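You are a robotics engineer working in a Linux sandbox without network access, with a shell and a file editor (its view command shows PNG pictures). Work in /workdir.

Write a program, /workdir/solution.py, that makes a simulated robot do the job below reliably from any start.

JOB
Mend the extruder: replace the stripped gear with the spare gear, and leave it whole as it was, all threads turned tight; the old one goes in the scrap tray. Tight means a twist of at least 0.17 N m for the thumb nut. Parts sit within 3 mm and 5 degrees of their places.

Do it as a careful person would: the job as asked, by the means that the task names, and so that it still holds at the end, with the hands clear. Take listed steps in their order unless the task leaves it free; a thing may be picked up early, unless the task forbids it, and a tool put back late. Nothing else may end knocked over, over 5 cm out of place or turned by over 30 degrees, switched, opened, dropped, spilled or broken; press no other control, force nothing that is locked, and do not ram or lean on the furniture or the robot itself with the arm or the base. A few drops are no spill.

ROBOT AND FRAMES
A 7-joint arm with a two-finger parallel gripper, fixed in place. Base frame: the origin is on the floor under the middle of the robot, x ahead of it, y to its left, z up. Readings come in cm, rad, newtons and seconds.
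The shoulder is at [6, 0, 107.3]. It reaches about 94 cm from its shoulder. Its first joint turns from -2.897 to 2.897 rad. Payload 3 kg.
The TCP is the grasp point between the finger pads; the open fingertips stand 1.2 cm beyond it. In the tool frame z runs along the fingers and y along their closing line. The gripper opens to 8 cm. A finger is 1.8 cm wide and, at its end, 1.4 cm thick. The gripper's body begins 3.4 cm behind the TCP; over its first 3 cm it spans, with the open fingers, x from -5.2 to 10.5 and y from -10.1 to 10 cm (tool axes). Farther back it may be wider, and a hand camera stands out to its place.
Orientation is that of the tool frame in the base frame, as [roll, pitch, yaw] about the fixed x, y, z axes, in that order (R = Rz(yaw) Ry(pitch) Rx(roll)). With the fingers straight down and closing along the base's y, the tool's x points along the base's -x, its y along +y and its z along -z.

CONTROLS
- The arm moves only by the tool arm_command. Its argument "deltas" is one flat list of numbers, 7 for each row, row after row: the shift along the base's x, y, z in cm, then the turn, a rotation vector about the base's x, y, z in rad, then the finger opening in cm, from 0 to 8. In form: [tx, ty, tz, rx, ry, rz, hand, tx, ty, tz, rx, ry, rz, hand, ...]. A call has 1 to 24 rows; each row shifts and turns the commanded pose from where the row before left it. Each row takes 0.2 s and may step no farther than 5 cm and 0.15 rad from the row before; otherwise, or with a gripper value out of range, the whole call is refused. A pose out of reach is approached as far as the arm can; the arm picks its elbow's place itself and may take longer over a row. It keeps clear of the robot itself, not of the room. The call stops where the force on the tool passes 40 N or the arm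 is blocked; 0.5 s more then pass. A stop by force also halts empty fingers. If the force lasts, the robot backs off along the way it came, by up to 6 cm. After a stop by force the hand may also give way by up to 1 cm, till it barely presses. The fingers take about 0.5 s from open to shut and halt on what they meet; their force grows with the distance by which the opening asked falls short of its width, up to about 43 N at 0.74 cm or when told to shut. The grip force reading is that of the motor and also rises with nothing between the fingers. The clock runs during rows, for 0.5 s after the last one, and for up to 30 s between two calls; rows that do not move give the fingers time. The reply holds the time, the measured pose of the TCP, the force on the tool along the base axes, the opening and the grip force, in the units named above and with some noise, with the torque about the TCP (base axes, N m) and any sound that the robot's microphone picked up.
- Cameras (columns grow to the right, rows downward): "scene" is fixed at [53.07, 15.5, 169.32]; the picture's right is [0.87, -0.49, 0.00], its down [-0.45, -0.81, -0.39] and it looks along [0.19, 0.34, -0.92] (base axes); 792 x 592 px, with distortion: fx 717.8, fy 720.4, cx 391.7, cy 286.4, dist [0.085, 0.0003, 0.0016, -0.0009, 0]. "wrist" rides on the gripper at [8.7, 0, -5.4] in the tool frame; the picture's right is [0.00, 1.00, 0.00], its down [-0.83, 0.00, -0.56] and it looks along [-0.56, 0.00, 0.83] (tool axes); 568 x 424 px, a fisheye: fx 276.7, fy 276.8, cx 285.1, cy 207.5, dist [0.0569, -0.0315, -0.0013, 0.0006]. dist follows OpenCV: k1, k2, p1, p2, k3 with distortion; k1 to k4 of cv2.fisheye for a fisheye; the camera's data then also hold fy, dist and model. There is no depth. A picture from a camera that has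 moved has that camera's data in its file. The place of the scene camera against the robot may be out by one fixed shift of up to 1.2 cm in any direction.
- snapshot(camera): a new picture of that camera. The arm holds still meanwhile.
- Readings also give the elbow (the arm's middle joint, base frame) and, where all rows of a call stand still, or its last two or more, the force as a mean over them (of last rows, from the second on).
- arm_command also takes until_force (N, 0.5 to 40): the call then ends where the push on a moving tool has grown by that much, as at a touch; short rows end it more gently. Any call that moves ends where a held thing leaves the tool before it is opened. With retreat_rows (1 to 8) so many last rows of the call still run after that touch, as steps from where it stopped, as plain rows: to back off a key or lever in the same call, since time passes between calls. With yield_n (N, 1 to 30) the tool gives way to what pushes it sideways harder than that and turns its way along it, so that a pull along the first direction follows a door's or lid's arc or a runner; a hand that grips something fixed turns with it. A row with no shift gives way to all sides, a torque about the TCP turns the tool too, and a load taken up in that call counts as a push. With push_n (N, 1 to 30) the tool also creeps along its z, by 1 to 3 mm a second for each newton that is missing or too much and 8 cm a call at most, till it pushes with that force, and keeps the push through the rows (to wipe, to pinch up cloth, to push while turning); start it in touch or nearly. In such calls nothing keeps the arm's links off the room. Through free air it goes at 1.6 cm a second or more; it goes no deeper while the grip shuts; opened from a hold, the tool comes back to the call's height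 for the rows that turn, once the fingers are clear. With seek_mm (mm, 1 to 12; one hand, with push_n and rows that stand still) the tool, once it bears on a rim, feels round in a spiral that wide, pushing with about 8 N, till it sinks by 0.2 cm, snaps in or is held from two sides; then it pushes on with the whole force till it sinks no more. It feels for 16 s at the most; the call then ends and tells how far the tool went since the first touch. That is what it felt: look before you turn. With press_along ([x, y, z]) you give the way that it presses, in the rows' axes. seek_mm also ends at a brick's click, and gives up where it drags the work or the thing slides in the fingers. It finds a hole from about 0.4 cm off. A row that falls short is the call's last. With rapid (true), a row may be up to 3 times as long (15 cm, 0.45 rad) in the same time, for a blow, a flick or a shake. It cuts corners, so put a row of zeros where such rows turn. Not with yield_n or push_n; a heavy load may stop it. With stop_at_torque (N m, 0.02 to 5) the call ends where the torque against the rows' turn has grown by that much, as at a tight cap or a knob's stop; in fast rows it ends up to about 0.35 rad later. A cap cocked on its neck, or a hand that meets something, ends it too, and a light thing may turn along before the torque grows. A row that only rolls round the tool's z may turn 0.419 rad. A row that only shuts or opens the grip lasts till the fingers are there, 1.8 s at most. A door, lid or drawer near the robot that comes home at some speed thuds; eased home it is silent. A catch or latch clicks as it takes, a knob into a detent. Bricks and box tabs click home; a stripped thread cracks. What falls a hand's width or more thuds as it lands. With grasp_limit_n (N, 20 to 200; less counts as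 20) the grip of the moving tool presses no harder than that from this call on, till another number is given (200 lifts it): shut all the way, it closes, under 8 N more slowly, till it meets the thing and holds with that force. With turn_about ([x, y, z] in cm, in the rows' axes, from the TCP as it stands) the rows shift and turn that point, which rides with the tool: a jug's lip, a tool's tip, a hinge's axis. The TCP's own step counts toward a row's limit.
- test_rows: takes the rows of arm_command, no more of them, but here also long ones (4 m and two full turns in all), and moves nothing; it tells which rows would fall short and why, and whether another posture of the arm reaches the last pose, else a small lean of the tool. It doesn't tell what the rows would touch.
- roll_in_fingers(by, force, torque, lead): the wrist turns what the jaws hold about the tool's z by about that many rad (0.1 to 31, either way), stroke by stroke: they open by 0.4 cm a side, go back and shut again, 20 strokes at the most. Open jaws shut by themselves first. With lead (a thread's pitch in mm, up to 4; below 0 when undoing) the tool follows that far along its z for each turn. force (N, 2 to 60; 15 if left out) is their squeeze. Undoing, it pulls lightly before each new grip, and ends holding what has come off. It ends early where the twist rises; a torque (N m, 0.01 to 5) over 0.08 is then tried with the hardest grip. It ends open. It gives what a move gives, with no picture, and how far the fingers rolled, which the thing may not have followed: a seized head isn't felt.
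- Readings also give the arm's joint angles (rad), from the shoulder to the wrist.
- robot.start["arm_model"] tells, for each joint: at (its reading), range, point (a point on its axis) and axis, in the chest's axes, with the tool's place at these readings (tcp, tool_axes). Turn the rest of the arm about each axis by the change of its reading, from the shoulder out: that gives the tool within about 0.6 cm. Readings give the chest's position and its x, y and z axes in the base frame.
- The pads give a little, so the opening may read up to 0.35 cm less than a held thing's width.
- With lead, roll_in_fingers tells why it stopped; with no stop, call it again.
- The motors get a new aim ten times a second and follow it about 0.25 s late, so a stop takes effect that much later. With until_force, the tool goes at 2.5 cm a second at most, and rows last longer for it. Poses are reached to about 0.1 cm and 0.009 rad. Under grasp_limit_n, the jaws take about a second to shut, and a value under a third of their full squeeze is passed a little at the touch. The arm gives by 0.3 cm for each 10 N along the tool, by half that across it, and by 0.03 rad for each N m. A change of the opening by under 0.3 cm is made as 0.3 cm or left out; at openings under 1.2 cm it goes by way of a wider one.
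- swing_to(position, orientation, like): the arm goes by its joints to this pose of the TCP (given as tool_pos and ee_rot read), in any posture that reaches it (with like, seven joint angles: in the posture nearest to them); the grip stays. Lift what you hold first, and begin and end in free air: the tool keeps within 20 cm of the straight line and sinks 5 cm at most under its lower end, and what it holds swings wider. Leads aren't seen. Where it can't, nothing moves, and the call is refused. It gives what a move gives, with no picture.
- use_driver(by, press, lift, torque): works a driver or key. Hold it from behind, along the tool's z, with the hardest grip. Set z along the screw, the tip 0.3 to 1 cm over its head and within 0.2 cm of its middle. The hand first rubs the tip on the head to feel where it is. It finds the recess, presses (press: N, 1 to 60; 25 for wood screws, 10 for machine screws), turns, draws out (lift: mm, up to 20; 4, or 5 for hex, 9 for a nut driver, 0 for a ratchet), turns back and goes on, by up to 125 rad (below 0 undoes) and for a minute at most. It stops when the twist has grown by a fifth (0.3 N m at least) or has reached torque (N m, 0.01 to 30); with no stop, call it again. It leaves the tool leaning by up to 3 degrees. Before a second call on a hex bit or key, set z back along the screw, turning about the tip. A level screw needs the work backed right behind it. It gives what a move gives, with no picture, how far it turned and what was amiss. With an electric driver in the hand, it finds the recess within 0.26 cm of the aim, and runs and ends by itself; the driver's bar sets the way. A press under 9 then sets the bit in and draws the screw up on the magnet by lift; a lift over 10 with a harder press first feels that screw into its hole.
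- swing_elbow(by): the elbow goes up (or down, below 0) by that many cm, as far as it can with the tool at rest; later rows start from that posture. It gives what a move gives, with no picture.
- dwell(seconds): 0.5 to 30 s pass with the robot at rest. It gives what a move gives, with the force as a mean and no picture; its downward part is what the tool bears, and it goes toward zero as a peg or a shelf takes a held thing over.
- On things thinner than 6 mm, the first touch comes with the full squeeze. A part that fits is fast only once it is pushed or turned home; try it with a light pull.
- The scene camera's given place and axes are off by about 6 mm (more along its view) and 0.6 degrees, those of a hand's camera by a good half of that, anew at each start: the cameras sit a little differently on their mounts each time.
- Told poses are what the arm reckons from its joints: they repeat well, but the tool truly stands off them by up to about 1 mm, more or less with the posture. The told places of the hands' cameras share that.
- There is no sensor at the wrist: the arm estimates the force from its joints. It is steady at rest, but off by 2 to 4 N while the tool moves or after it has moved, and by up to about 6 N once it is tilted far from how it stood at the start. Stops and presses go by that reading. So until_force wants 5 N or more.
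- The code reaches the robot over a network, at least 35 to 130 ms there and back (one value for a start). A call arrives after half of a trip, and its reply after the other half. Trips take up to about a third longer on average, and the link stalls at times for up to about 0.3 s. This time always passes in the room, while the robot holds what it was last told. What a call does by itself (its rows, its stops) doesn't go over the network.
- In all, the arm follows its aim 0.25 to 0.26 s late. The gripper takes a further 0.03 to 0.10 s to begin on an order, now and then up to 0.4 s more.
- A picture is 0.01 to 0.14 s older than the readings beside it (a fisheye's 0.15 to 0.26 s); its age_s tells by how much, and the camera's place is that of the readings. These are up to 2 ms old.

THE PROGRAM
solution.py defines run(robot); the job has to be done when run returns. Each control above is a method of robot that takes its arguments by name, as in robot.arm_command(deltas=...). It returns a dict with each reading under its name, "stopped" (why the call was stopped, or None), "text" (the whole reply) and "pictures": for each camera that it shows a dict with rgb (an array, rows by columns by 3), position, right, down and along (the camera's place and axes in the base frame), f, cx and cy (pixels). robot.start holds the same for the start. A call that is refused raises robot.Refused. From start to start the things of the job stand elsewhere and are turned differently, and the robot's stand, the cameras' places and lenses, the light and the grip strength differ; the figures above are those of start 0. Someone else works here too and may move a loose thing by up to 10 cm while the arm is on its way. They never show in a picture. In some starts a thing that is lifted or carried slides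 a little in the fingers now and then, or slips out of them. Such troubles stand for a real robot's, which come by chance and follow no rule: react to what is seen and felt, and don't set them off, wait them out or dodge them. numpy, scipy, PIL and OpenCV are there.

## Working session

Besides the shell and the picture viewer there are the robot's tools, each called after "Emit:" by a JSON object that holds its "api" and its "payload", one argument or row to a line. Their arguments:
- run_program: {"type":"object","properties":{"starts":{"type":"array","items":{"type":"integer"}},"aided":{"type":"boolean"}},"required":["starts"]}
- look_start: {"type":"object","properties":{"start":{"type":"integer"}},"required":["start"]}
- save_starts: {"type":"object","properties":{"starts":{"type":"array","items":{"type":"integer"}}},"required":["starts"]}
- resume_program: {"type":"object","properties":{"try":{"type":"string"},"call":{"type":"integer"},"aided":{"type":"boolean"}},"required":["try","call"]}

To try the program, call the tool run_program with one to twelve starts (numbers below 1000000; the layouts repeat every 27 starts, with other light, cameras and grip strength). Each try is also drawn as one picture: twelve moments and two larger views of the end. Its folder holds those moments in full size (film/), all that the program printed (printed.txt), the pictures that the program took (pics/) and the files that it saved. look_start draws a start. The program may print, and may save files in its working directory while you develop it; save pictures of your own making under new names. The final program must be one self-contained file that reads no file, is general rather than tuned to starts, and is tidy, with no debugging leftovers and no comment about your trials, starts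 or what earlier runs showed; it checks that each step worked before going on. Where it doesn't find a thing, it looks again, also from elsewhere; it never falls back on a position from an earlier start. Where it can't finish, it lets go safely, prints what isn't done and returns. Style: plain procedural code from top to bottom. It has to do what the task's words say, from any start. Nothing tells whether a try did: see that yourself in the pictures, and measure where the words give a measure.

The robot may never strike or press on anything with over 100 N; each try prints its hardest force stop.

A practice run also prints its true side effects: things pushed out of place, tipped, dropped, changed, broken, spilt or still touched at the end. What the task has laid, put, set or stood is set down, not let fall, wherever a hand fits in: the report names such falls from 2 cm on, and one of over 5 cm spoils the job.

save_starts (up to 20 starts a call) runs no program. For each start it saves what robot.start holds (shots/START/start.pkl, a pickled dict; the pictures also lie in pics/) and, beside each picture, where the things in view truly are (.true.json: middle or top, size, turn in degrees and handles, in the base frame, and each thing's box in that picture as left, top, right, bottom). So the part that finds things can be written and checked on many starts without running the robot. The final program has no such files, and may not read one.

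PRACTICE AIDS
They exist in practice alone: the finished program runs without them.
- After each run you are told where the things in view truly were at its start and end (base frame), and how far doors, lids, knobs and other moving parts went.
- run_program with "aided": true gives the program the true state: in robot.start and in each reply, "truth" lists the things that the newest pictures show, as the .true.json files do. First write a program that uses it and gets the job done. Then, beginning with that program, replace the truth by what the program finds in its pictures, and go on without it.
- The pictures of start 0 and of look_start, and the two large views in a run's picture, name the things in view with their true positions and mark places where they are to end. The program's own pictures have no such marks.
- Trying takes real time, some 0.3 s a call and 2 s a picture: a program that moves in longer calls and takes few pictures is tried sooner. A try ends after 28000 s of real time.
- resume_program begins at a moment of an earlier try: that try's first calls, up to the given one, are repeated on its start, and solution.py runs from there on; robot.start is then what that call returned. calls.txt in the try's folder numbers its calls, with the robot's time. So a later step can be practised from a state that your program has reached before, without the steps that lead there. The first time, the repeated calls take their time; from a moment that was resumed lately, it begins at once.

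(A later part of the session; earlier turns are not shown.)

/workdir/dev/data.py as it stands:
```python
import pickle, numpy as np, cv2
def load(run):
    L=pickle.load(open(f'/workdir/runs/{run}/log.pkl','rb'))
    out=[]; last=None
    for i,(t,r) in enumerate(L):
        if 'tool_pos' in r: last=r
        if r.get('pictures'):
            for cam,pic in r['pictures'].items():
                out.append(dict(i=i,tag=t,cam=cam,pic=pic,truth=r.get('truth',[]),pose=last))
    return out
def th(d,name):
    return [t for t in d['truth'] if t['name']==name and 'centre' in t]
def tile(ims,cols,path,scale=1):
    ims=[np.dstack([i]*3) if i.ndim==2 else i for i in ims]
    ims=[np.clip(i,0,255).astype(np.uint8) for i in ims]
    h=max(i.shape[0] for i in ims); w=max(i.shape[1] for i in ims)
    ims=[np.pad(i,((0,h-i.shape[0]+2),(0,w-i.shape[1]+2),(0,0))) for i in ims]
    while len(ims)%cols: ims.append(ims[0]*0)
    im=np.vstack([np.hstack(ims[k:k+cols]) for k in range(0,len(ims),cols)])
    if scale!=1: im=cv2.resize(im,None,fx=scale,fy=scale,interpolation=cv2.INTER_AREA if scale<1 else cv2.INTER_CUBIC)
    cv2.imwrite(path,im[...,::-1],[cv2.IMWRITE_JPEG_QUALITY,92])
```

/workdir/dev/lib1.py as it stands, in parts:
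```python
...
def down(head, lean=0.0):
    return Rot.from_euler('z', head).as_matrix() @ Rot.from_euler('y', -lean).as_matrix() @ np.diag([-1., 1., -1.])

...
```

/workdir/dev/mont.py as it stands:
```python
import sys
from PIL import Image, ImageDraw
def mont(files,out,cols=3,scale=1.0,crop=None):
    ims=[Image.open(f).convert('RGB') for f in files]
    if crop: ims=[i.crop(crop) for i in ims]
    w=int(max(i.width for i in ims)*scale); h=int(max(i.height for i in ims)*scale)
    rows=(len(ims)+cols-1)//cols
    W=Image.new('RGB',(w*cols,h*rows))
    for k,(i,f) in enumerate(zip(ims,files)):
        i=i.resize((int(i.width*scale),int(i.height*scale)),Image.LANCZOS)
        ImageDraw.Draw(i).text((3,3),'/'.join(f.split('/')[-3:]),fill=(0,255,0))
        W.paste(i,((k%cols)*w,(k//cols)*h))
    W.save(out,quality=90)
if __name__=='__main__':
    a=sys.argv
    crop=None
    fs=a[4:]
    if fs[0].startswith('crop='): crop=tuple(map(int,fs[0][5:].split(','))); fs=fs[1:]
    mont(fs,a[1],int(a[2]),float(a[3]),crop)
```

```bash
mkdir -p /workdir/src && cd /workdir && cat > src/a_head.py <<'E'
"""Mend the extruder: take it apart, scrap the stripped gear, build it up again with the spare.

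Lengths are in cm, angles in rad, places in the robot's base frame. A pose is (x, y, z, yaw).
A heading is the direction in which the hand camera faces while the fingers point down.
"""
import cv2
import numpy as np
from scipy import ndimage
from scipy.spatial.transform import Rotation

TABLE = 76.0
SHOULDER = np.array([6.0, 0.0])
PLATE = 5.6                    # top of the stand's yellow plate over the table

state = {}


class Trouble(Exception):
    """The job cannot go on."""


def unit(angle):
    return np.array([np.cos(angle), np.sin(angle)])


def wrap(angle, period=2 * np.pi):
    return (angle + period / 2) % period - period / 2


def turned(points, angle):
    c, s = np.cos(angle), np.sin(angle)
    return np.asarray(points, float) @ np.array([[c, s], [-s, c]])


def bearing_of(xy):
    return np.arctan2(xy[1] - SHOULDER[1], xy[0] - SHOULDER[0])


def radius_of(xy):
    return np.linalg.norm(np.asarray(xy)[..., :2] - SHOULDER, axis=-1)

E
cat > src/b_pictures.py <<'E'

# ---------------------------------------------------------------- pictures

def make_view(picture, opening=None):
    """A picture with its colours taken relative to the wood, and a mask of its usable pixels."""
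    view = dict(picture)
    view["axes"] = np.array([picture["right"], picture["down"], picture["along"]], float)
    view["position"] = np.array(picture["position"], float)
    logs = np.log(cv2.GaussianBlur(picture["rgb"].astype(np.float32), (0, 0), 0.7) + 8)
    tint = np.dstack([logs[..., 0] - logs[..., 1], logs[..., 1] - logs[..., 2], logs.mean(-1)])
    woody = (abs(tint[..., 0] - 0.22) < 0.2) & (abs(tint[..., 1] - 0.3) < 0.22) & (tint[..., 2] > 3.6)
    view["tint"] = tint - np.median(tint[woody] if woody.any() else tint.reshape(-1, 3), axis=0)
    view["usable"] = np.ones(tint.shape[:2], np.uint8)
    if picture["model"] == "fisheye":
        mask_hand(view, opening)
    return view


def lens(view, q):
    """Pixels of points that are given in the camera's own frame."""
    k = view["dist"]
    if view["model"] == "fisheye":
        r = np.hypot(q[..., 0], q[..., 1]) + 1e-9
        angle = np.minimum(np.arctan2(r, q[..., 2]), 1.5)
        a2 = angle * angle
        scale = angle * (1 + a2 * (k[0] + a2 * (k[1] + a2 * (k[2] + a2 * k[3])))) / r
        x, y = q[..., 0] * scale, q[..., 1] * scale
    else:
        depth = np.maximum(q[..., 2], 1.0)
        x, y = np.clip(q[..., 0] / depth, -1.2, 1.2), np.clip(q[..., 1] / depth, -1.2, 1.2)
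        r2 = x * x + y * y
        scale = 1 + r2 * (k[0] + r2 * (k[1] + r2 * k[4]))
        x, y = (x * scale + 2 * k[2] * x * y + k[3] * (r2 + 2 * x * x),
                y * scale + k[2] * (r2 + 2 * y * y) + 2 * k[3] * x * y)
    return np.stack([view["f"] * x + view["cx"], view["fy"] * y + view["cy"]], -1)


def camera_pose(view, mount=None):
    """The camera's place and axes; the hand camera's are corrected by the error of its mount."""
    if view["model"] != "fisheye":
        return view["position"], view["axes"]
    mount = state["mount"] if mount is None else mount
    return (view["position"] + mount[:3] @ view["axes"],
            Rotation.from_rotvec(mount[3:]).as_matrix() @ view["axes"])


def project(view, points, mount=None):
    position, axes = camera_pose(view, mount)
    return lens(view, (np.asarray(points, float) - position) @ axes.T)


def mask_hand(view, opening):
    """Take the fingers, the gripper's body and the dark corners out of the usable pixels."""
    rows, columns = np.indices(view["usable"].shape)
    off_axis = np.hypot(columns - view["cx"], rows - view["cy"]) / view["f"]
    view["usable"][off_axis > 1.04] = 0
    hand = [[(x, y, -3.0) for x in (-5, 5.3) for y in (side, side + 1)] for side in range(-14, 14)]
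    for side in (-1, 1):
        pad = [(x, side * (opening / 2 + y), z) for x in (-1.1, 1.1) for y in (-0.1, 1.7) for z in (-1.3, 1.4)]
        link = [(x, side * (opening / 2 + y), z) for x in (-1.4, 1.4)
                for y, z in ((0.9, -0.6), (1.8, 0.4), (4.9, -2.0), (5.2, -4.0), (1.2, -4.0))]
        hand += [pad, link]
    for corners in hand:
        q = (np.array(corners) - CAMERA_PLACE) @ CAMERA_AXES.T - state["mount"][:3]
        cv2.fillConvexPoly(view["usable"], cv2.convexHull(lens(view, q).astype(np.int32)), 0)


def likeness(view, colour):
    """How much each pixel looks like a colour, from 0 to 1."""
    if colour not in view:
        warm, yellow, light = np.moveaxis(view["tint"], -1, 0)
        limits = {
            "wood": [(0.1 - abs(warm - 0.02)) / 0.03, (0.17 - abs(yellow - 0.04)) / 0.05, (light + 0.95) / 0.2],
            "yellow": [(yellow - 0.3) / 0.2, (0.08 - warm) / 0.08],
            "red": [(warm - 0.45) / 0.3, (0.15 - yellow) / 0.2],
            "black": [(-0.7 - light) / 0.3, (0.1 - yellow) / 0.15, (0.15 - warm) / 0.15],
            "white": [(-0.2 - warm - yellow) / 0.1, (warm + 0.32) / 0.08, (light + 0.25) / 0.3],
            "blue": [(-0.6 - warm - yellow) / 0.3],
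        }[colour]
        view[colour] = np.clip(np.min(limits, axis=0), 0, 1).astype(np.float32)
    return view[colour]


def plan_view(view, image, grid, z):
    """An image laid out on a level grid of places at height z, and where it could be seen."""
    pixels = project(view, np.dstack([grid, np.full(grid.shape[:2], z)])).astype(np.float32)
    seen = cv2.remap(view["usable"], pixels[..., 0], pixels[..., 1], cv2.INTER_NEAREST)
    return cv2.remap(image, pixels[..., 0], pixels[..., 1], cv2.INTER_LINEAR), seen.astype(np.float32)


def colour_map(views, colour, grid, z):
    """The mean likeness to a colour, over the views that show each place."""
    maps = [plan_view(view, likeness(view, colour), grid, z) for view in views]
    return sum(value * seen for value, seen in maps) / np.maximum(sum(seen for _, seen in maps), 1)


def make_grid(centre, half, cell):
    steps = np.arange(-round(half / cell), round(half / cell) + 1) * cell
    return np.dstack(np.meshgrid(centre[0] + steps, centre[1] + steps))


def mean_within(values, stencil):
    return cv2.filter2D(values, -1, (stencil / stencil.sum()).astype(np.float32), borderType=cv2.BORDER_CONSTANT)


def in_box(points, half_x, half_y):
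    return (abs(points[..., 0]) <= half_x) & (abs(points[..., 1]) <= half_y)


def spot_stand(views, centre, half):
    """The rough pose of the whole extruder, from its yellow plate, black cover and red gear."""
    cell = 0.4
    grid = make_grid(centre, half, cell)
    yellow = colour_map(views, "yellow", grid, TABLE + PLATE)
    black = colour_map(views, "black", grid, TABLE + 9.7)
    red = colour_map(views, "red", grid, TABLE + 7.3)
    best = (-1, None)
    for yaw in np.radians(np.arange(0, 180, 5)):
        local = turned(make_grid((0, 0), 11, cell), -yaw)
        plate = mean_within(yellow, in_box(local, 7.7, 3.6))
        around = mean_within(yellow, in_box(local, 9.7, 5.6) & ~in_box(local, 8.1, 4.0))
        cover = mean_within(black, in_box(local, 5.0, 1.5))
        score = (plate - around) * (0.3 + cover)
        at = np.unravel_index(score.argmax(), score.shape)
        if score[at] > best[0]:
            best = (score[at], np.array([*grid[at], TABLE, yaw]))
    score, pose = best
    local = turned(grid - pose[:2], -pose[3])
    if (red * in_box(local, 6, 4) * local[..., 0]).sum() < 0:
        pose[3] -= np.pi
    return pose, score
E
cat > dev/env.py <<'E'
import glob,sys
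sys.path.insert(0,'/workdir/dev')
from data import *
for f in sorted(glob.glob('/workdir/src/[a-y]_*.py')): exec(compile(open(f).read(),f,'exec'),globals())
state['mount']=np.zeros(6)
E
python3 - <<'E'
import pickle,numpy as np
from scipy.spatial.transform import Rotation as R
for s in (0,1,2,3,4,5):
    d=pickle.load(open(f'/workdir/shots/{s}/start.pkl','rb')); p=d['pictures']['wrist']
    M=R.from_euler('xyz',d['ee_rot']).as_matrix()
    print(np.round((np.array(p['position'])-d['tool_pos'])@M,2),np.round(np.array([p['right'],p['down'],p['along']])@M,3).tolist(),p['rgb'].shape,p['f'],p['model'],d['pictures']['scene']['model'], d['pictures']['scene']['rgb'].shape)
print({k:v for k,v in p.items() if k!='rgb'})
E
```

```text
[ 8.67 -0.01 -5.38] [[-0.001, 1.0, 0.001], [-0.826, -0.0, -0.563], [-0.563, -0.001, 0.826]] (424, 568, 3) 276.7 fisheye radial (592, 792, 3)
[ 8.7  -0.01 -5.34] [[0.0, 1.0, -0.002], [-0.827, -0.001, -0.562], [-0.563, 0.001, 0.827]] (424, 568, 3) 276.7 fisheye radial (592, 792, 3)
[ 8.64 -0.03 -5.31] [[0.001, 1.0, -0.001], [-0.827, 0.001, -0.563], [-0.563, 0.001, 0.827]] (424, 568, 3) 276.7 fisheye radial (592, 792, 3)
[ 8.67 -0.01 -5.34] [[-0.001, 1.0, -0.001], [-0.827, -0.001, -0.562], [-0.562, 0.0, 0.827]] (424, 568, 3) 276.7 fisheye radial (592, 792, 3)
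[ 8.64  0.06 -5.33] [[-0.0, 1.0, 0.001], [-0.826, 0.0, -0.564], [-0.564, -0.001, 0.826]] (424, 568, 3) 276.7 fisheye radial (592, 792, 3)
[ 8.67 -0.06 -5.36] [[-0.0, 1.0, -0.0], [-0.827, -0.0, -0.563], [-0.563, 0.0, 0.827]] (424, 568, 3) 276.7 fisheye radial (592, 792, 3)
{'position': array([ 30.9 ,  30.24, 109.  ]), 'right': array([ 5.0e-04,  1.0e+00, -1.3e-03]), 'down': array([8.266e-01, 3.000e-04, 5.628e-01]), 'along': array([ 0.5628, -0.0013, -0.8266]), 'f': 276.7, 'cx': 285.1, 'cy': 207.5, 'fy': 276.8, 'dist': array([ 0.0569, -0.0315, -0.0013,  0.0006]), 'model': 'fisheye', 'age_s': 0.163}
```

```bash
cd /workdir/dev && python3 - <<'E'
from data import *
from scipy.spatial.transform import Rotation as R
for run in ('010_start0','010_start16'):
  for d in load(run):
    if d['cam']!='wrist': continue
    p=d['pic']; r=d['pose']; M=R.from_euler('xyz',r['ee_rot']).as_matrix()
    print(d['tag'][:6],np.round((np.array(p['position'])-r['tool_pos'])@M,2),np.round(np.array([p['right'],p['along']])@M,3).tolist())
S=set()
for s in range(40):
    d=pickle.load(open(f'/workdir/shots/{s}/start.pkl','rb')); p=d['pictures']['wrist']; q=d['pictures']['scene']
    S.add((p['f'],p['cx'],p['cy'],tuple(p['dist']),p['rgb'].shape,q['f'],q['model'],q['rgb'].shape,tuple(np.round(d['chest position']))))
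print(S)
E
```

```text
start [ 8.67 -0.01 -5.38] [[-0.001, 1.0, 0.001], [-0.563, -0.001, 0.826]]
survey [ 8.62  0.03 -5.27] [[-0.003, 1.0, -0.0], [-0.562, -0.001, 0.827]]
survey [ 8.61  0.03 -5.3 ] [[0.001, 1.0, 0.001], [-0.563, 0.0, 0.826]]
survey [ 8.66  0.01 -5.27] [[-0.001, 1.0, 0.001], [-0.563, -0.001, 0.827]]
survey [ 8.68  0.1  -5.32] [[0.0, 1.0, -0.002], [-0.563, 0.002, 0.827]]
calib [ 8.72 -0.06 -5.3 ] [[-0.001, 1.0, -0.001], [-0.566, 0.001, 0.825]]
calib [ 8.68 -0.03 -5.32] [[0.001, 1.0, -0.0], [-0.562, 0.001, 0.827]]
calib [ 8.69  0.03 -5.29] [[-0.002, 1.0, 0.001], [-0.563, -0.002, 0.827]]
calib [ 8.63 -0.01 -5.41] [[-0.004, 1.0, 0.004], [-0.558, -0.005, 0.83]]
calib [ 8.67  0.02 -5.35] [[-0.001, 1.0, -0.001], [-0.563, 0.0, 0.826]]
nut [ 8.68  0.01 -5.35] [[-0.001, 1.0, -0.001], [-0.563, 0.0, 0.827]]
nut [ 8.66  0.04 -5.35] [[-0.002, 1.0, 0.001], [-0.563, -0.002, 0.827]]
nut [ 8.68  0.02 -5.36] [[-0.0, 1.0, 0.001], [-0.562, -0.001, 0.827]]
nut [ 8.68  0.01 -5.32] [[-0.0, 1.0, 0.0], [-0.562, -0.0, 0.827]]
nut [ 8.69 -0.01 -5.32] [[-0.0, 1.0, 0.0], [-0.562, -0.0, 0.827]]
nut [ 8.67 -0.04 -5.34] [[-0.002, 1.0, -0.0], [-0.561, -0.001, 0.828]]
spare  [ 8.7   0.   -5.36] [[-0.002, 1.0, 0.001], [-0.564, -0.002, 0.826]]
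spare  [ 8.71 -0.01 -5.32] [[-0.001, 1.0, -0.001], [-0.562, 0.0, 0.827]]
scrap  [ 8.69  0.03 -5.3 ] [[0.001, 1.0, -0.002], [-0.562, 0.002, 0.827]]
scrap  [ 8.69  0.06 -5.33] [[-0.002, 1.0, -0.0], [-0.562, -0.001, 0.827]]
start [ 8.68  0.01 -5.34] [[-0.0, 1.0, -0.0], [-0.562, -0.0, 0.827]]
survey [ 8.66  0.03 -5.35] [[-0.002, 1.0, 0.001], [-0.564, -0.001, 0.826]]
survey [ 8.68 -0.04 -5.36] [[-0.0, 1.0, 0.001], [-0.562, -0.001, 0.827]]
survey [ 8.63 -0.01 -5.3 ] [[-0.0, 1.0, 0.001], [-0.561, -0.001, 0.827]]
survey [ 8.62  0.05 -5.36] [[0.001, 1.0, -0.001], [-0.561, 0.001, 0.828]]
calib [ 8.71  0.08 -5.36] [[-0.002, 1.0, -0.003], [-0.563, 0.001, 0.827]]
calib [ 8.69  0.02 -5.35] [[0.0, 1.0, 0.001], [-0.562, -0.001, 0.827]]
calib [ 8.62 -0.05 -5.37] [[-0.001, 1.0, 0.001], [-0.562, -0.001, 0.827]]
calib [ 8.69  0.02 -5.38] [[-0.002, 1.0, -0.0], [-0.564, -0.001, 0.826]]
calib [ 8.64  0.01 -5.35] [[-0.0, 1.0, 0.0], [-0.562, -0.001, 0.827]]
nut [ 8.68  0.02 -5.32] [[-0.0, 1.0, 0.0], [-0.563, -0.0, 0.827]]
nut [ 8.64  0.02 -5.34] [[0.0, 1.0, -0.0], [-0.562, 0.0, 0.827]]
nut [ 8.68  0.01 -5.32] [[0.001, 1.0, 0.0], [-0.562, 0.0, 0.827]]
nut [ 8.69  0.02 -5.34] [[0.001, 1.0, 0.0], [-0.562, 0.0, 0.827]]
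nut [ 8.68  0.04 -5.32] [[-0.001, 1.0, 0.001], [-0.563, -0.002, 0.827]]
nut [ 8.68  0.02 -5.37] [[-0.001, 1.0, 0.001], [-0.562, -0.001, 0.827]]
spare  [ 8.62  0.04 -5.38] [[-0.003, 1.0, 0.0], [-0.563, -0.002, 0.827]]
spare  [ 8.63  0.06 -5.35] [[-0.001, 1.0, 0.001], [-0.562, -0.001, 0.827]]
scrap  [ 8.66 -0.03 -5.29] [[-0.0, 1.0, -0.0], [-0.562, 0.0, 0.827]]
scrap  [ 8.64  0.05 -5.35] [[0.001, 1.0, -0.001], [-0.562, 0.001, 0.827]]
{(276.7, 285.1, 207.5, (np.float64(0.0569), np.float64(-0.0315), np.float64(-0.0013), np.float64(0.0006)), (424, 568, 3), 627.3, 'radial', (592, 792, 3), (np.float64(0.0), np.float64(-0.0), np.float64(107.0))), (276.7, 285.1, 207.5, (np.float64(0.0569), np.float64(-0.0315), np.float64(-0.0013), np.float64(0.0006)), (424, 568, 3), 653.2, 'radial', (592, 792, 3), (np.float64(-0.0), np.float64(0.0), np.float64(107.0))), (276.7, 285.1, 207.5, (np.float64(0.0569), np.float64(-0.0315), np.float64(-0.0013), np.float64(0.0006)), (424, 568, 3), 779.3, 'radial', (592, 792, 3), (np.float64(0.0), np.float64(0.0), np.float64(107.0))), (276.7, 285.1, 207.5, (np.float64(0.0569), np.float64(-0.0315), np.float64(-0.0013), np.float64(0.0006)), (424, 568, 3), 614.9, 'radial', (592, 792, 3), (np.float64(0.0), np.float64(-0.0), np.float64(107.0))), (276.7, 285.1, 207.5, (np.float64(0.0569), np.float64(-0.0315), np.float64(-0.0013), np.float64(0.0006)), (424, 568, 3), 727.5, 'radial', (592, 792, 3), (np.float64(-0.0), np.float64(0.0), np.float64(107.0))), (276.7, 285.1, 207.5, (np.float64(0.0569), np.float64(-0.0315), np.float64(-0.0013), np.float64(0.0006)), (424, 568, 3), 721.0, 'radial', (592, 792, 3), (np.float64(-0.0), np.float64(0.0), np.float64(107.0))), (276.7, 285.1, 207.5, (np.float64(0.0569), np.float64(-0.0315), np.float64(-0.0013), np.float64(0.0006)),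 (424, 568, 3), 717.8, 'radial', (592, 792, 3), (np.float64(0.0), np.float64(0.0), np.float64(107.0))), (276.7, 285.1, 207.5, (np.float64(0.0569), np.float64(-0.0315), np.float64(-0.0013), np.float64(0.0006)), (424, 568, 3), 673.8, 'radial', (592, 792, 3), (np.float64(-0.0), np.float64(0.0), np.float64(107.0))), (276.7, 285.1, 207.5, (np.float64(0.0569), np.float64(-0.0315), np.float64(-0.0013), np.float64(0.0006)), (424, 568, 3), 511.4, 'radial', (592, 792, 3), (np.float64(-0.0), np.float64(-0.0), np.float64(107.0))), (276.7, 285.1, 207.5, (np.float64(0.0569), np.float64(-0.0315), np.float64(-0.0013), np.float64(0.0006)), (424, 568, 3), 671.3, 'radial', (592, 792, 3), (np.float64(0.0), np.float64(-0.0), np.float64(107.0))), (276.7, 285.1, 207.5, (np.float64(0.0569), np.float64(-0.0315), np.float64(-0.0013), np.float64(0.0006)), (424, 568, 3), 541.7, 'radial', (592, 792, 3), (np.float64(-0.0), np.float64(0.0), np.float64(107.0))), (276.7, 285.1, 207.5, (np.float64(0.0569), np.float64(-0.0315), np.float64(-0.0013), np.float64(0.0006)), (424, 568, 3), 724.6, 'radial', (592, 792, 3), (np.float64(0.0), np.float64(-0.0), np.float64(107.0))), (276.7, 285.1, 207.5, (np.float64(0.0569), np.float64(-0.0315), np.float64(-0.0013), np.float64(0.0006)), (424, 568, 3), 800.9, 'radial', (592, 792, 3), (np.float64(-0.0), np.float64(-0.0), np.float64(107.0))), (276.7, 285.1, 207.5, (np.float64(0.0569), np.float64(-0.0315), np.float64(-0.0013), np.float64(0.0006)), (424, 568, 3), 660.2, 'radial', (592, 792, 3), (np.float64(0.0), np.float64(0.0), np.float64(107.0))), (276.7, 285.1, 207.5, (np.float64(0.0569), np.float64(-0.0315), np.float64(-0.0013), np.float64(0.0006)), (424, 568, 3), 724.3, 'radial', (592, 792, 3), (np.float64(0.0), np.float64(-0.0), np.float64(107.0))), (276.7, 285.1, 207.5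, (np.float64(0.0569), np.float64(-0.0315), np.float64(-0.0013), np.float64(0.0006)), (424, 568, 3), 655.8, 'radial', (592, 792, 3), (np.float64(-0.0), np.float64(0.0), np.float64(107.0))), (276.7, 285.1, 207.5, (np.float64(0.0569), np.float64(-0.0315), np.float64(-0.0013), np.float64(0.0006)), (424, 568, 3), 676.9, 'radial', (592, 792, 3), (np.float64(0.0), np.float64(-0.0), np.float64(107.0))), (276.7, 285.1, 207.5, (np.float64(0.0569), np.float64(-0.0315), np.float64(-0.0013), np.float64(0.0006)), (424, 568, 3), 745.8, 'radial', (592, 792, 3), (np.float64(0.0), np.float64(0.0), np.float64(107.0))), (276.7, 285.1, 207.5, (np.float64(0.0569), np.float64(-0.0315), np.float64(-0.0013), np.float64(0.0006)), (424, 568, 3), 775.9, 'radial', (592, 792, 3), (np.float64(0.0), np.float64(-0.0), np.float64(107.0))), (276.7, 285.1, 207.5, (np.float64(0.0569), np.float64(-0.0315), np.float64(-0.0013), np.float64(0.0006)), (424, 568, 3), 666.7, 'radial', (592, 792, 3), (np.float64(0.0), np.float64(0.0), np.float64(107.0))), (276.7, 285.1, 207.5, (np.float64(0.0569), np.float64(-0.0315), np.float64(-0.0013), np.float64(0.0006)), (424, 568, 3), 650.3, 'radial', (592, 792, 3), (np.float64(0.0), np.float64(0.0), np.float64(107.0))), (276.7, 285.1, 207.5, (np.float64(0.0569), np.float64(-0.0315), np.float64(-0.0013), np.float64(0.0006)), (424, 568, 3), 690.1, 'radial', (592, 792, 3), (np.float64(0.0), np.float64(-0.0), np.float64(107.0))), (276.7, 285.1, 207.5, (np.float64(0.0569), np.float64(-0.0315), np.float64(-0.0013), np.float64(0.0006)), (424, 568, 3), 695.8, 'radial', (592, 792, 3), (np.float64(-0.0), np.float64(0.0), np.float64(107.0))), (276.7, 285.1, 207.5, (np.float64(0.0569), np.float64(-0.0315), np.float64(-0.0013), np.float64(0.0006)), (424, 568, 3), 794.4, 'radial', (592,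 792, 3), (np.float64(-0.0), np.float64(-0.0), np.float64(107.0))), (276.7, 285.1, 207.5, (np.float64(0.0569), np.float64(-0.0315), np.float64(-0.0013), np.float64(0.0006)), (424, 568, 3), 678.8, 'radial', (592, 792, 3), (np.float64(0.0), np.float64(0.0), np.float64(107.0))), (276.7, 285.1, 207.5, (np.float64(0.0569), np.float64(-0.0315), np.float64(-0.0013), np.float64(0.0006)), (424, 568, 3), 719.1, 'radial', (592, 792, 3), (np.float64(-0.0), np.float64(-0.0), np.float64(107.0))), (276.7, 285.1, 207.5, (np.float64(0.0569), np.float64(-0.0315), np.float64(-0.0013), np.float64(0.0006)), (424, 568, 3), 761.6, 'radial', (592, 792, 3), (np.float64(-0.0), np.float64(0.0), np.float64(107.0))), (276.7, 285.1, 207.5, (np.float64(0.0569), np.float64(-0.0315), np.float64(-0.0013), np.float64(0.0006)), (424, 568, 3), 697.2, 'radial', (592, 792, 3), (np.float64(0.0), np.float64(-0.0), np.float64(107.0))), (276.7, 285.1, 207.5, (np.float64(0.0569), np.float64(-0.0315), np.float64(-0.0013), np.float64(0.0006)), (424, 568, 3), 767.2, 'radial', (592, 792, 3), (np.float64(0.0), np.float64(0.0), np.float64(107.0))), (276.7, 285.1, 207.5, (np.float64(0.0569), np.float64(-0.0315), np.float64(-0.0013), np.float64(0.0006)), (424, 568, 3), 624.4, 'radial', (592, 792, 3), (np.float64(-0.0), np.float64(-0.0), np.float64(107.0))), (276.7, 285.1, 207.5, (np.float64(0.0569), np.float64(-0.0315), np.float64(-0.0013), np.float64(0.0006)), (424, 568, 3), 665.4, 'radial', (592, 792, 3), (np.float64(0.0), np.float64(-0.0), np.float64(107.0))), (276.7, 285.1, 207.5, (np.float64(0.0569), np.float64(-0.0315), np.float64(-0.0013), np.float64(0.0006)), (424, 568, 3), 793.5, 'radial', (592, 792, 3), (np.float64(-0.0), np.float64(-0.0), np.float64(107.0))), (276.7, 285.1, 207.5, (np.float64(0.0569), np.float64(-0.0315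), np.float64(-0.0013), np.float64(0.0006)), (424, 568, 3), 663.3, 'radial', (592, 792, 3), (np.float64(-0.0), np.float64(0.0), np.float64(107.0)))}
```

```bash
cd /workdir/dev && python3 - <<'E'
from data import *
from scipy.spatial.transform import Rotation as R
np.set_printoptions(precision=2,suppress=True,linewidth=200)
c=np.array([8.67,0,-5.34]); A=np.array([[0,1,0],[-.8268,0,-.5625],[-.5625,0,.8268]])
for d in load('007_start1')[:22]:
    p=d['pic']; r=d['pose']; M=np.array([p['right'],p['down'],p['along']]).T@A
    q=np.array(p['position'])-M@c
    print(d['i'],np.array(r['tool_pos']),q,np.array(r['ee_rot']).round(3).tolist(),R.from_matrix(M).as_euler('xyz').round(3).tolist())
E
sed -n 1,16p ../runs/007_start1/calls.txt | cut -c1-200; sed -n 192,206p ../runs/007_start1/calls.txt | cut -c1-250
```

```text
3 [50.7  49.63 92.08] [50.62 49.65 92.06] [3.14, -0.002, -1.969] [3.14, -0.001, -1.969]
5 [50.7  49.59 89.05] [50.66 49.6  89.06] [3.136, -0.002, 2.737] [3.136, -0.003, 2.737]
7 [50.71 49.61 86.49] [50.7  49.62 86.51] [3.137, -0.002, 2.74] [3.136, -0.003, 2.741]
9 [50.66 49.63 86.5 ] [50.65 49.64 86.52] [3.137, -0.002, 2.74] [3.136, -0.003, 2.741]
12 [50.63 49.62 90.54] [50.61 49.62 90.54] [3.137, -0.002, 2.74] [3.136, -0.002, 2.741]
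14 [64.78 34.3  91.05] [64.75 34.32 91.06] [3.14, 0.002, -2.36] [3.14, 0.002, -2.36]
16 [64.76 34.29 78.17] [64.7  34.29 78.14] [-3.142, 0.003, -2.353] [3.14, 0.002, -2.352]
18 [64.79 34.3  77.44] [64.79 34.35 77.41] [3.14, 0.002, -2.353] [3.14, 0.002, -2.352]
21 [64.71 34.33 80.83] [64.68 34.32 80.83] [-3.142, 0.002, -2.353] [3.14, 0.002, -2.353]
23 [66.9  36.37 81.5 ] [66.81 36.39 81.44] [3.14, 0.0, -2.353] [3.139, 0.001, -2.352]
26 [50.61 49.59 91.94] [50.58 49.62 91.96] [3.14, 0.003, -1.969] [3.138, 0.004, -1.968]
28 [49.9  49.9  88.97] [49.91 49.92 88.96] [3.14, 0.005, 2.735] [3.14, 0.004, 2.737]
30 [49.93 49.95 84.99] [49.93 49.95 85.  ] [3.14, 0.005, 2.74] [3.14, 0.004, 2.74]
32 [49.93 49.94 85.  ] [49.92 49.95 85.01] [3.14, 0.005, 2.74] [3.14, 0.004, 2.74]
35 [49.91 49.9  90.45] [49.87 49.93 90.46] [3.14, 0.005, 2.74] [3.14, 0.004, 2.74]
37 [69.29 18.38 90.98] [69.28 18.38 91.  ] [3.142, 0.002, -2.36] [-3.14, 0.003, -2.361]
39 [69.36 18.39 78.12] [69.34 18.39 78.13] [-3.138, 0.003, -2.353] [-3.14, 0.003, -2.353]
41 [69.41 18.37 77.4 ] [69.37 18.41 77.4 ] [-3.14, 0.004, -2.355] [-3.14, 0.003, -2.354]
44 [69.33 18.39 80.89] [69.31 18.42 80.9 ] [-3.14, 0.004, -2.355] [-3.14, 0.004, -2.354]
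46 [71.51 20.48 81.53] [71.44 20.49 81.55] [-3.141, 0.0, -2.354] [3.14, -0.0, -2.354]
49 [50.63 49.6  92.  ] [50.56 49.67 92.  ] [3.142, -0.003, -1.972] [3.141, -0.003, -1.97]
51 [52.98 48.63 88.98] [52.98 48.62 88.99] [3.136, 0.004, 2.74] [3.136, 0.003, 2.741]
1 2.2 s arm_command
2 3.0 s arm_command
3 3.8 s arm_command
4 4.5 s arm_command
5 4.6 s snapshot
6 5.7 s arm_command
7 6.5 s arm_command
8 7.2 s arm_command
9 8.0 s arm_command
10 9.1 s arm_command
11 11.1 s arm_command
12 12.1 s arm_command
13 14.0 s arm_command
14 15.4 s arm_command
15 17.3 s arm_command
16 18.3 s arm_command
192 262.7 s arm_command
193 263.4 s arm_command
194 264.8 s arm_command
195 264.8 s snapshot
196 267.8 s arm_command
197 267.9 s snapshot
198 269.4 s arm_command
199 269.5 s snapshot
200 271.1 s arm_command
201 271.1 s snapshot
202 272.3 s arm_command
203 274.4 s arm_command
204 274.5 s snapshot
205 276.9 s arm_command
206 276.9 s snapshot
```

```bash
cd /workdir && sed -i 's/q = (np.array(corners) - CAMERA_PLACE) @ CAMERA_AXES.T - state\["mount"\]\[:3\]/q = (np.array(corners) - state["camera place"]) @ state["camera axes"].T - state["mount"][:3]/' src/b_pictures.py && cat >> dev/env.py <<'E'
state['camera place']=np.array([8.67,0,-5.34]); state['camera axes']=np.array([[0,1,0],[-.8268,0,-.5625],[-.5625,0,.8268]])
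np.set_printoptions(precision=2,suppress=True,linewidth=200)
E
cd dev && python3 - <<'E'
exec(open('env.py').read())
import json,time
t0=time.time(); out=[]
for s in range(40):
    d=pickle.load(open(f'../shots/{s}/start.pkl','rb'))
    T={t['name']:t for c in ('scene','wrist') for t in json.load(open(f'../shots/{s}/pics/000_{c}.true.json'))['things'] if 'centre' in t}
    st=T['extruder stand']
    vs=[make_view(d['pictures']['scene']),make_view(d['pictures']['wrist'],8)]
    o='%d'%s
    for v in ([vs[0]],[vs[1]],vs):
        p,sc=spot_stand(v,(35,20),75)
        o+=' | %.1f %4.0f s%.2f'%(np.hypot(*(p[:2]-st['centre'][:2])),np.degrees(wrap(p[3]-np.radians(st['yaw']))),sc)
    out.append(o)
for a,b in zip(out[:20],out[20:]): print(a,'  ##  ',b)
print(time.time()-t0)
ims=[]
for run,idx in (('007_start1',(3,12,37,60,99)),('010_start16',(2,)),('010_start13',(2,)),('010_start0',(2,))):
    for d in load(run):
        if d['i'] in idx and d['cam']=='wrist':
            v=make_view(d['pic'],d['pose']['grip_width']); im=d['pic']['rgb'].copy(); im[v['usable']==0,1]=im[v['usable']==0,1]//2+100; ims.append(im)
tile(ims,4,'/tmp/m.jpg',.8)
E
```

```text
0 | 0.8    1 s0.49 | 4.7  146 s0.12 | 0.8    1 s0.49   ##   20 | 2.1    0 s0.49 | 3.9  150 s0.11 | 2.1    0 s0.50
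1 | 1.3   -2 s0.49 | 0.6    3 s0.47 | 0.8   -2 s0.43   ##   21 | 1.7   -1 s0.53 | 6.7  114 s0.14 | 1.3    4 s0.42
2 | 0.7    0 s0.54 | 145.3   40 s0.00 | 0.7    0 s0.54   ##   22 | 0.6    2 s0.55 | 1.9    2 s0.42 | 0.5    2 s0.46
3 | 0.8   -2 s0.49 | 1.2   -2 s0.46 | 0.8   -2 s0.51   ##   23 | 1.3   -1 s0.51 | 152.2   49 s0.00 | 1.3   -1 s0.51
4 | 2.2    2 s0.50 | 0.2    2 s0.59 | 1.7    2 s0.42   ##   24 | 0.9    2 s0.49 | 0.4    2 s0.54 | 0.4    2 s0.47
5 | 0.9    0 s0.47 | 11.8  -70 s0.09 | 0.8    0 s0.44   ##   25 | 1.5   -3 s0.49 | 1.5    2 s0.57 | 1.5   -3 s0.51
6 | 0.9    1 s0.46 | 138.1   -9 s0.00 | 0.9    1 s0.46   ##   26 | 2.1   -1 s0.48 | 0.5   -1 s0.50 | 0.9   -1 s0.43
7 | 0.6    3 s0.49 | 1.2    3 s0.46 | 0.8    3 s0.39   ##   27 | 0.3    1 s0.49 | 2.7  -19 s0.28 | 0.3    1 s0.53
8 | 1.7   -1 s0.56 | 147.8   69 s0.00 | 1.7   -1 s0.56   ##   28 | 0.6    3 s0.42 | 138.7   23 s0.00 | 0.6    3 s0.42
9 | 0.8   -1 s0.52 | 1.5   -1 s0.63 | 0.8   -1 s0.50   ##   29 | 1.3    0 s0.46 | 13.1  170 s0.06 | 1.3    0 s0.42
10 | 0.9    2 s0.52 | 0.6    2 s0.63 | 0.9    2 s0.57   ##   30 | 0.6   -2 s0.48 | 1.3    3 s0.20 | 0.1    3 s0.49
11 | 0.4    0 s0.49 | 0.6    0 s0.61 | 0.6    0 s0.54   ##   31 | 0.6    2 s0.49 | 2.0   -3 s0.66 | 1.9   -3 s0.34
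12 | 1.1   -2 s0.46 | 43.7   78 s0.00 | 1.1   -2 s0.46   ##   32 | 0.8    0 s0.51 | 1.7    0 s0.46 | 1.1    0 s0.44
13 | 1.3   -3 s0.62 | 0.8    2 s0.51 | 1.0    2 s0.52   ##   33 | 0.9    1 s0.51 | 15.3   -4 s0.08 | 1.3    1 s0.47
14 | 1.2   -1 s0.47 | 4.4 -176 s0.29 | 1.0   -1 s0.41   ##   34 | 1.8   -2 s0.47 | 1.3   -2 s0.61 | 1.4   -2 s0.52
15 | 0.6    1 s0.49 | 1.0    1 s0.56 | 0.5    1 s0.47   ##   35 | 0.5   -1 s0.50 | 1.0    4 s0.51 | 0.1   -6 s0.39
16 | 1.0   -1 s0.53 | 137.1   34 s0.00 | 1.0   -1 s0.53   ##   36 | 2.0   -1 s0.50 | 21.1 -151 s0.07 | 2.0   -1 s0.44
17 | 0.6    1 s0.47 | 1.4   -4 s0.72 | 1.0   -4 s0.45   ##   37 | 2.1    2 s0.50 | 145.5   77 s0.00 | 2.1    2 s0.50
18 | 0.8   -2 s0.53 | 2.9   -2 s0.30 | 0.3    3 s0.42   ##   38 | 0.7    0 s0.51 | 9.2   80 s0.06 | 0.7    0 s0.52
19 | 1.0    1 s0.46 | 144.4   46 s0.00 | 1.0    1 s0.46   ##   39 | 1.8   -2 s0.44 | 1.3   -2 s0.52 | 1.6   -2 s0.47
106.66627955436707
```

View /tmp/m.jpg

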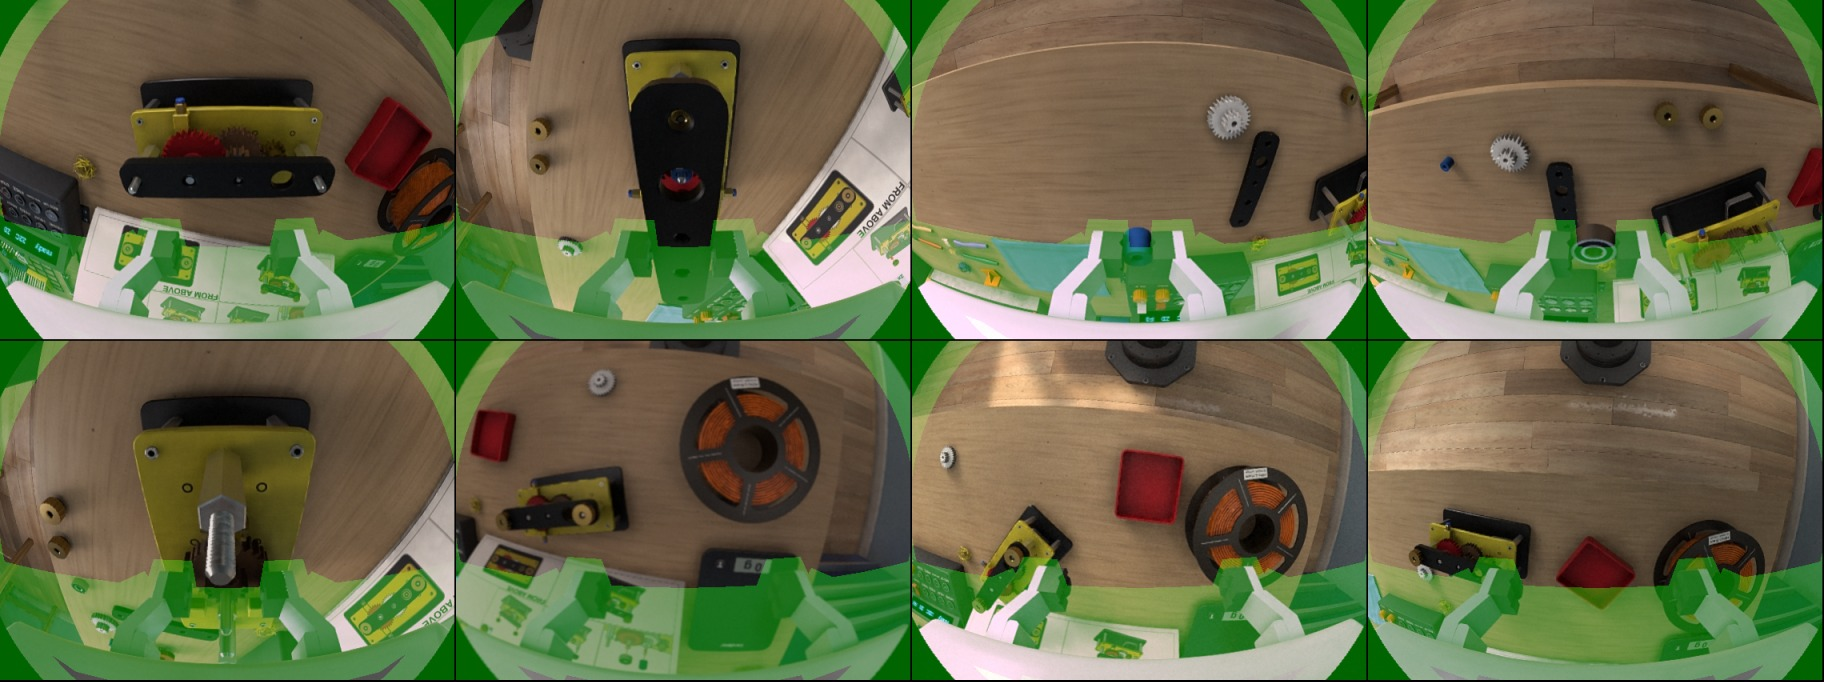

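```bash
cd /workdir && sed -i 's/hand = \[\[(x, y, -3.0) for x in (-5, 5.3) for y in (side, side + 1)\] for side in range(-14, 14)\]/hand = [[(x, y, -3.7) for x in (-9, 4.1) for y in (side, side + 1)] for side in range(-14, 14)]/' src/b_pictures.py && cd dev && python3 - <<'E'
exec(open('env.py').read())
import itertools
def rays(v,uv):
    K=np.array([[v['f'],0,v['cx']],[0,v['fy'],v['cy']],[0,0,1]])
    n=cv2.fisheye.undistortPoints(np.array(uv,float)[:,None],K,np.array(v['dist'],float))[:,0]
    d=np.c_[n,np.ones(len(n))]@v['axes']; return d/np.linalg.norm(d,axis=1)[:,None]
sift=cv2.SIFT_create(contrastThreshold=.02)
for s,by in ((13,-45),(25,0),(23,-45),(16,-45),(0,-45)):
    D=[d for d in load(f'010_start{s}') if d['cam']=='wrist']
    st=th(D[0],'extruder stand')[0]; c=np.array(st['centre'][:2])
    V=[make_view(d['pic'],d['pose']['grip_width']) for d in D[:12]]
    F=[sift.detectAndCompute(cv2.cvtColor(v['rgb'],cv2.COLOR_RGB2GRAY),v['usable']) for v in V]
    pts=[]
    for i,j in itertools.combinations(range(len(V)),2):
        if np.linalg.norm(V[i]['position']-V[j]['position'])<5: continue
        m=[a for a,b in cv2.BFMatcher().knnMatch(F[i][1],F[j][1],2) if a.distance<.75*b.distance]
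        if not m: continue
        A=rays(V[i],[F[i][0][a.queryIdx].pt for a in m]); B=rays(V[j],[F[j][0][a.trainIdx].pt for a in m])
        for a,b in zip(A,B):
            t=np.linalg.lstsq(np.c_[a,-b],V[j]['position']-V[i]['position'],rcond=None)[0]
            p,q=V[i]['position']+t[0]*a,V[j]['position']+t[1]*b
            if np.linalg.norm(p-q)<.25 and t.min()>5 and a@b<.985: pts.append((p+q)/2)
    P=np.array(pts); L=np.c_[turned(P[:,:2]-c,-np.radians(by)),P[:,2]]
    k=(L[:,1]>6)&(L[:,2]>76.5)&(L[:,2]<104)&(L[:,1]<45)
    best=None
    rng=np.random.default_rng(0); Q=L[k]
    for _ in range(3000):
        a=Q[rng.choice(len(Q),2,replace=False)]
        if abs(a[0,2]-a[1,2])<3: continue
        sl=(a[0,1]-a[1,1])/(a[0,2]-a[1,2]); e=abs(Q[:,1]-a[0,1]-sl*(Q[:,2]-a[0,2]))<.5
        if best is None or e.sum()>best.sum(): best=e
    f=np.polyfit(Q[best,2]-76,Q[best,1],1); print(s,st['yaw'],len(Q),best.sum(),'slope,foot',f,'along',Q[best,0].min().round(),Q[best,0].max().round(),'zmax',Q[best,2].max().round())
E
```

```text
13 8.0 284 135 slope,foot [ 0.4 12.2] along -29.0 13.0 zmax 89.0
25 3.0 588 277 slope,foot [ 0.49 28.3 ] along -24.0 7.0 zmax 90.0
23 -49.0 338 180 slope,foot [ 0.59 13.42] along -14.0 16.0 zmax 89.0
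16 -34.0 1052 582 slope,foot [ 0.52 10.64] along -20.0 15.0 zmax 90.0
0 -51.0 97 38 slope,foot [ 0.23 26.96] along -30.0 4.0 zmax 82.0
```

```bash
cd /workdir && ls runs/010_start17/film runs/007_start1/film | head -40; tail -32 runs/010_start17/printed.txt | cut -c1-220; python3 dev/mont.py /tmp/m.jpg 2 1.0 runs/010_start17/film/*0[47]*.png runs/007_start1/film/*0[69]*.png
```

```text
runs/007_start1/film:
00_0s.png
01_24s.png
02_42s.png
03_68s.png
04_90s.png
05_109s.png
06_141s.png
07_170s.png
08_212s.png
09_265s.png
10_313s.png
11_389s.png

runs/010_start17/film:
00_0s.png
01_6s.png
02_6s.png
03_12s.png
04_19s.png
05_25s.png
06_25s.png
07_32s.png
08_42s.png
09_48s.png
10_48s.png
11_52s.png
start 0 [49.15, 8.66, 104.77] h0.00 F [-0.1, -0.1, 0.0] Tz 0.01 w 8.01  
grip 25 [68.11, 42.43, 87.31] h0.68 F [1.8, -1.0, 0.6] Tz -0.02 w 2.29  
([68.1, 42.4, 86.6], -51.0, -51.0)
undo 0.10 26 [68.11, 42.43, 87.31] h0.70 F [0.3, -1.3, 0.7] Tz 0.14 w 2.29 stopped in row 2: the torque grew by the amount asked; the c 
undo 0.15 27 [68.11, 42.43, 87.31] h0.76 F [0.6, -0.6, 0.5] Tz 0.07 w 2.29 stopped in row 3: the torque grew by the amount asked; the c 
undo 0.20 29 [68.32, 42.12, 87.32] h0.88 F [2.1, -7.2, 2.2] Tz 0.1 w 2.26 stopped in row 6: the force on the tool passed its limit at  {'stops so far': '1, the hardest at 74 N'}
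undo 0.25 32 [68.28, 42.15, 87.32] h1.11 F [0.9, -6.8, 2.8] Tz -0.03 w 2.26  {'stops so far': '1, the hardest at 74 N'}
undo 34 [68.21, 42.19, 87.31] h1.91 F [-0.8, -5.7, 2.0] Tz -0.06 w 2.26  {'stops so far': '1, the hardest at 74 N'}
([68.3, 42.0, 86.6], 33.0, -51.0)
do 0.10 35 [68.22, 42.19, 87.31] h1.86 F [1.0, 0.3, 0.1] Tz 0.02 w 2.26 stopped in row 3: the torque grew by the amount asked; the c {'stops so far': '1, the hardest at 74 N'}
do 0.15 36 [68.25, 42.2, 87.31] h1.68 F [0.1, 0.0, 0.8] Tz 0.12 w 2.26 stopped in row 5: the torque grew by the amount asked; the c {'stops so far': '1, the hardest at 74 N'}
do 0.20 42 [68.39, 42.04, 87.33] h0.48 F [2.9, -4.4, -0.6] Tz 0.22 w 2.26  {'stops so far': '1, the hardest at 74 N'}
([68.3, 41.9, 86.6], -49.0, -52.0)
grip 44 [68.39, 42.03, 87.32] h0.48 F [-0.2, -1.3, -1.2] Tz 0.13 w 3.56  {'stops so far': '1, the hardest at 74 N'}
[80.  43.1 77. ]
      spare gear [80.0, 43.1, 77.0] 6.0 0
[50.2 62.9 76.4]
      scrap tray None -45.0 None
      scrap tray [50.2, 62.9, 77.2] -45.0 0
real 127.44400358200073 sim 52.2
```

```bash
cd /workdir && python3 - <<'E'
import pickle,numpy as np
for s in (17,0,13):
  L=pickle.load(open(f'runs/010_start{s}/log.pkl','rb'))
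  for t,r in L:
    if t.startswith(('undo','grip')) or (s==17 and t.startswith('do')): print(s,t,r['time_s'],r['joint angles'],r.get('elbow'),(r['stopped'] or '')[:330] if 'force' in (r['stopped'] or '') else '')
E
python3 dev/mont.py /tmp/m.jpg 2 1.0 runs/010_start17/film/07_32s.png runs/007_start1/film/09_265s.png runs/007_start1/film/10_313s.png runs/010_start13/film/06*.png
```

```text
17 grip 24.9 [0.475, 0.881, 0.182, 1.255, -0.166, 1.023, -0.007] [31.6, 14.81, 121.21] 
17 undo 0.10 26.0 [0.473, 0.881, 0.185, 1.253, -0.169, 1.023, -0.026] [31.6, 14.79, 121.09] 
17 undo 0.15 27.3 [0.466, 0.883, 0.195, 1.253, -0.178, 1.025, -0.08] [31.71, 14.73, 121.1] 
17 undo 0.20 29.4 [0.447, 0.883, 0.213, 1.257, -0.195, 1.021, -0.19] [31.91, 14.4, 121.09] stopped in row 6: the force on the tool passed its limit at 74 N (the readings are from after the stop); the commanded pose is now the measured one
17 undo 0.25 31.6 [0.422, 0.888, 0.253, 1.253, -0.23, 1.03, -0.408] [32.09, 14.0, 120.99] 
17 undo 33.7 [0.339, 0.913, 0.38, 1.246, -0.356, 1.051, -1.152] [33.0, 12.8, 120.6] 
17 do 0.10 34.9 [0.344, 0.909, 0.374, 1.25, -0.344, 1.045, -1.098] [32.89, 12.81, 120.69] 
17 do 0.15 36.4 [0.363, 0.904, 0.342, 1.248, -0.316, 1.042, -0.934] [32.7, 13.09, 120.71] 
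17 do 0.20 42.2 [0.497, 0.878, 0.14, 1.253, -0.127, 1.021, 0.175] [31.39, 15.11, 121.2] 
17 grip 43.7 [0.497, 0.878, 0.138, 1.253, -0.127, 1.021, 0.175] [31.39, 15.11, 121.2] 
0 grip 24.9 [0.744, 0.801, -0.103, 1.388, 0.089, 0.955, 0.04] [27.5, 18.6, 123.4] 
0 undo 0.10 27.3 [0.71, 0.799, -0.058, 1.388, 0.051, 0.953, -0.178] [27.8, 18.09, 123.41] 
0 undo 29.5 [0.616, 0.799, 0.068, 1.386, -0.058, 0.956, -0.927] [28.89, 16.89, 123.41] 
0 grip 54.4 [1.033, 0.874, -0.504, 1.367, 0.447, 1.018, 2.073] [24.21, 22.8, 121.99] 
13 grip 26.7 [0.52, 0.728, 0.19, 1.527, -0.161, 0.904, 0.131] [28.7, 14.8, 125.49] 
13 undo 0.10 27.8 [0.517, 0.728, 0.194, 1.527, -0.162, 0.906, 0.112] [28.8, 14.8, 125.49] 
13 undo 0.15 30.4 [0.483, 0.733, 0.236, 1.525, -0.201, 0.911, -0.108] [29.1, 14.3, 125.39] 
13 undo 32.5 [0.374, 0.757, 0.375, 1.522, -0.325, 0.927, -0.838] [30.28, 12.82, 125.02] 
13 grip 59.8 [1.133, 0.817, -0.586, 1.515, 0.513, 0.967, 2.073] [21.88, 23.2, 123.91] 
```

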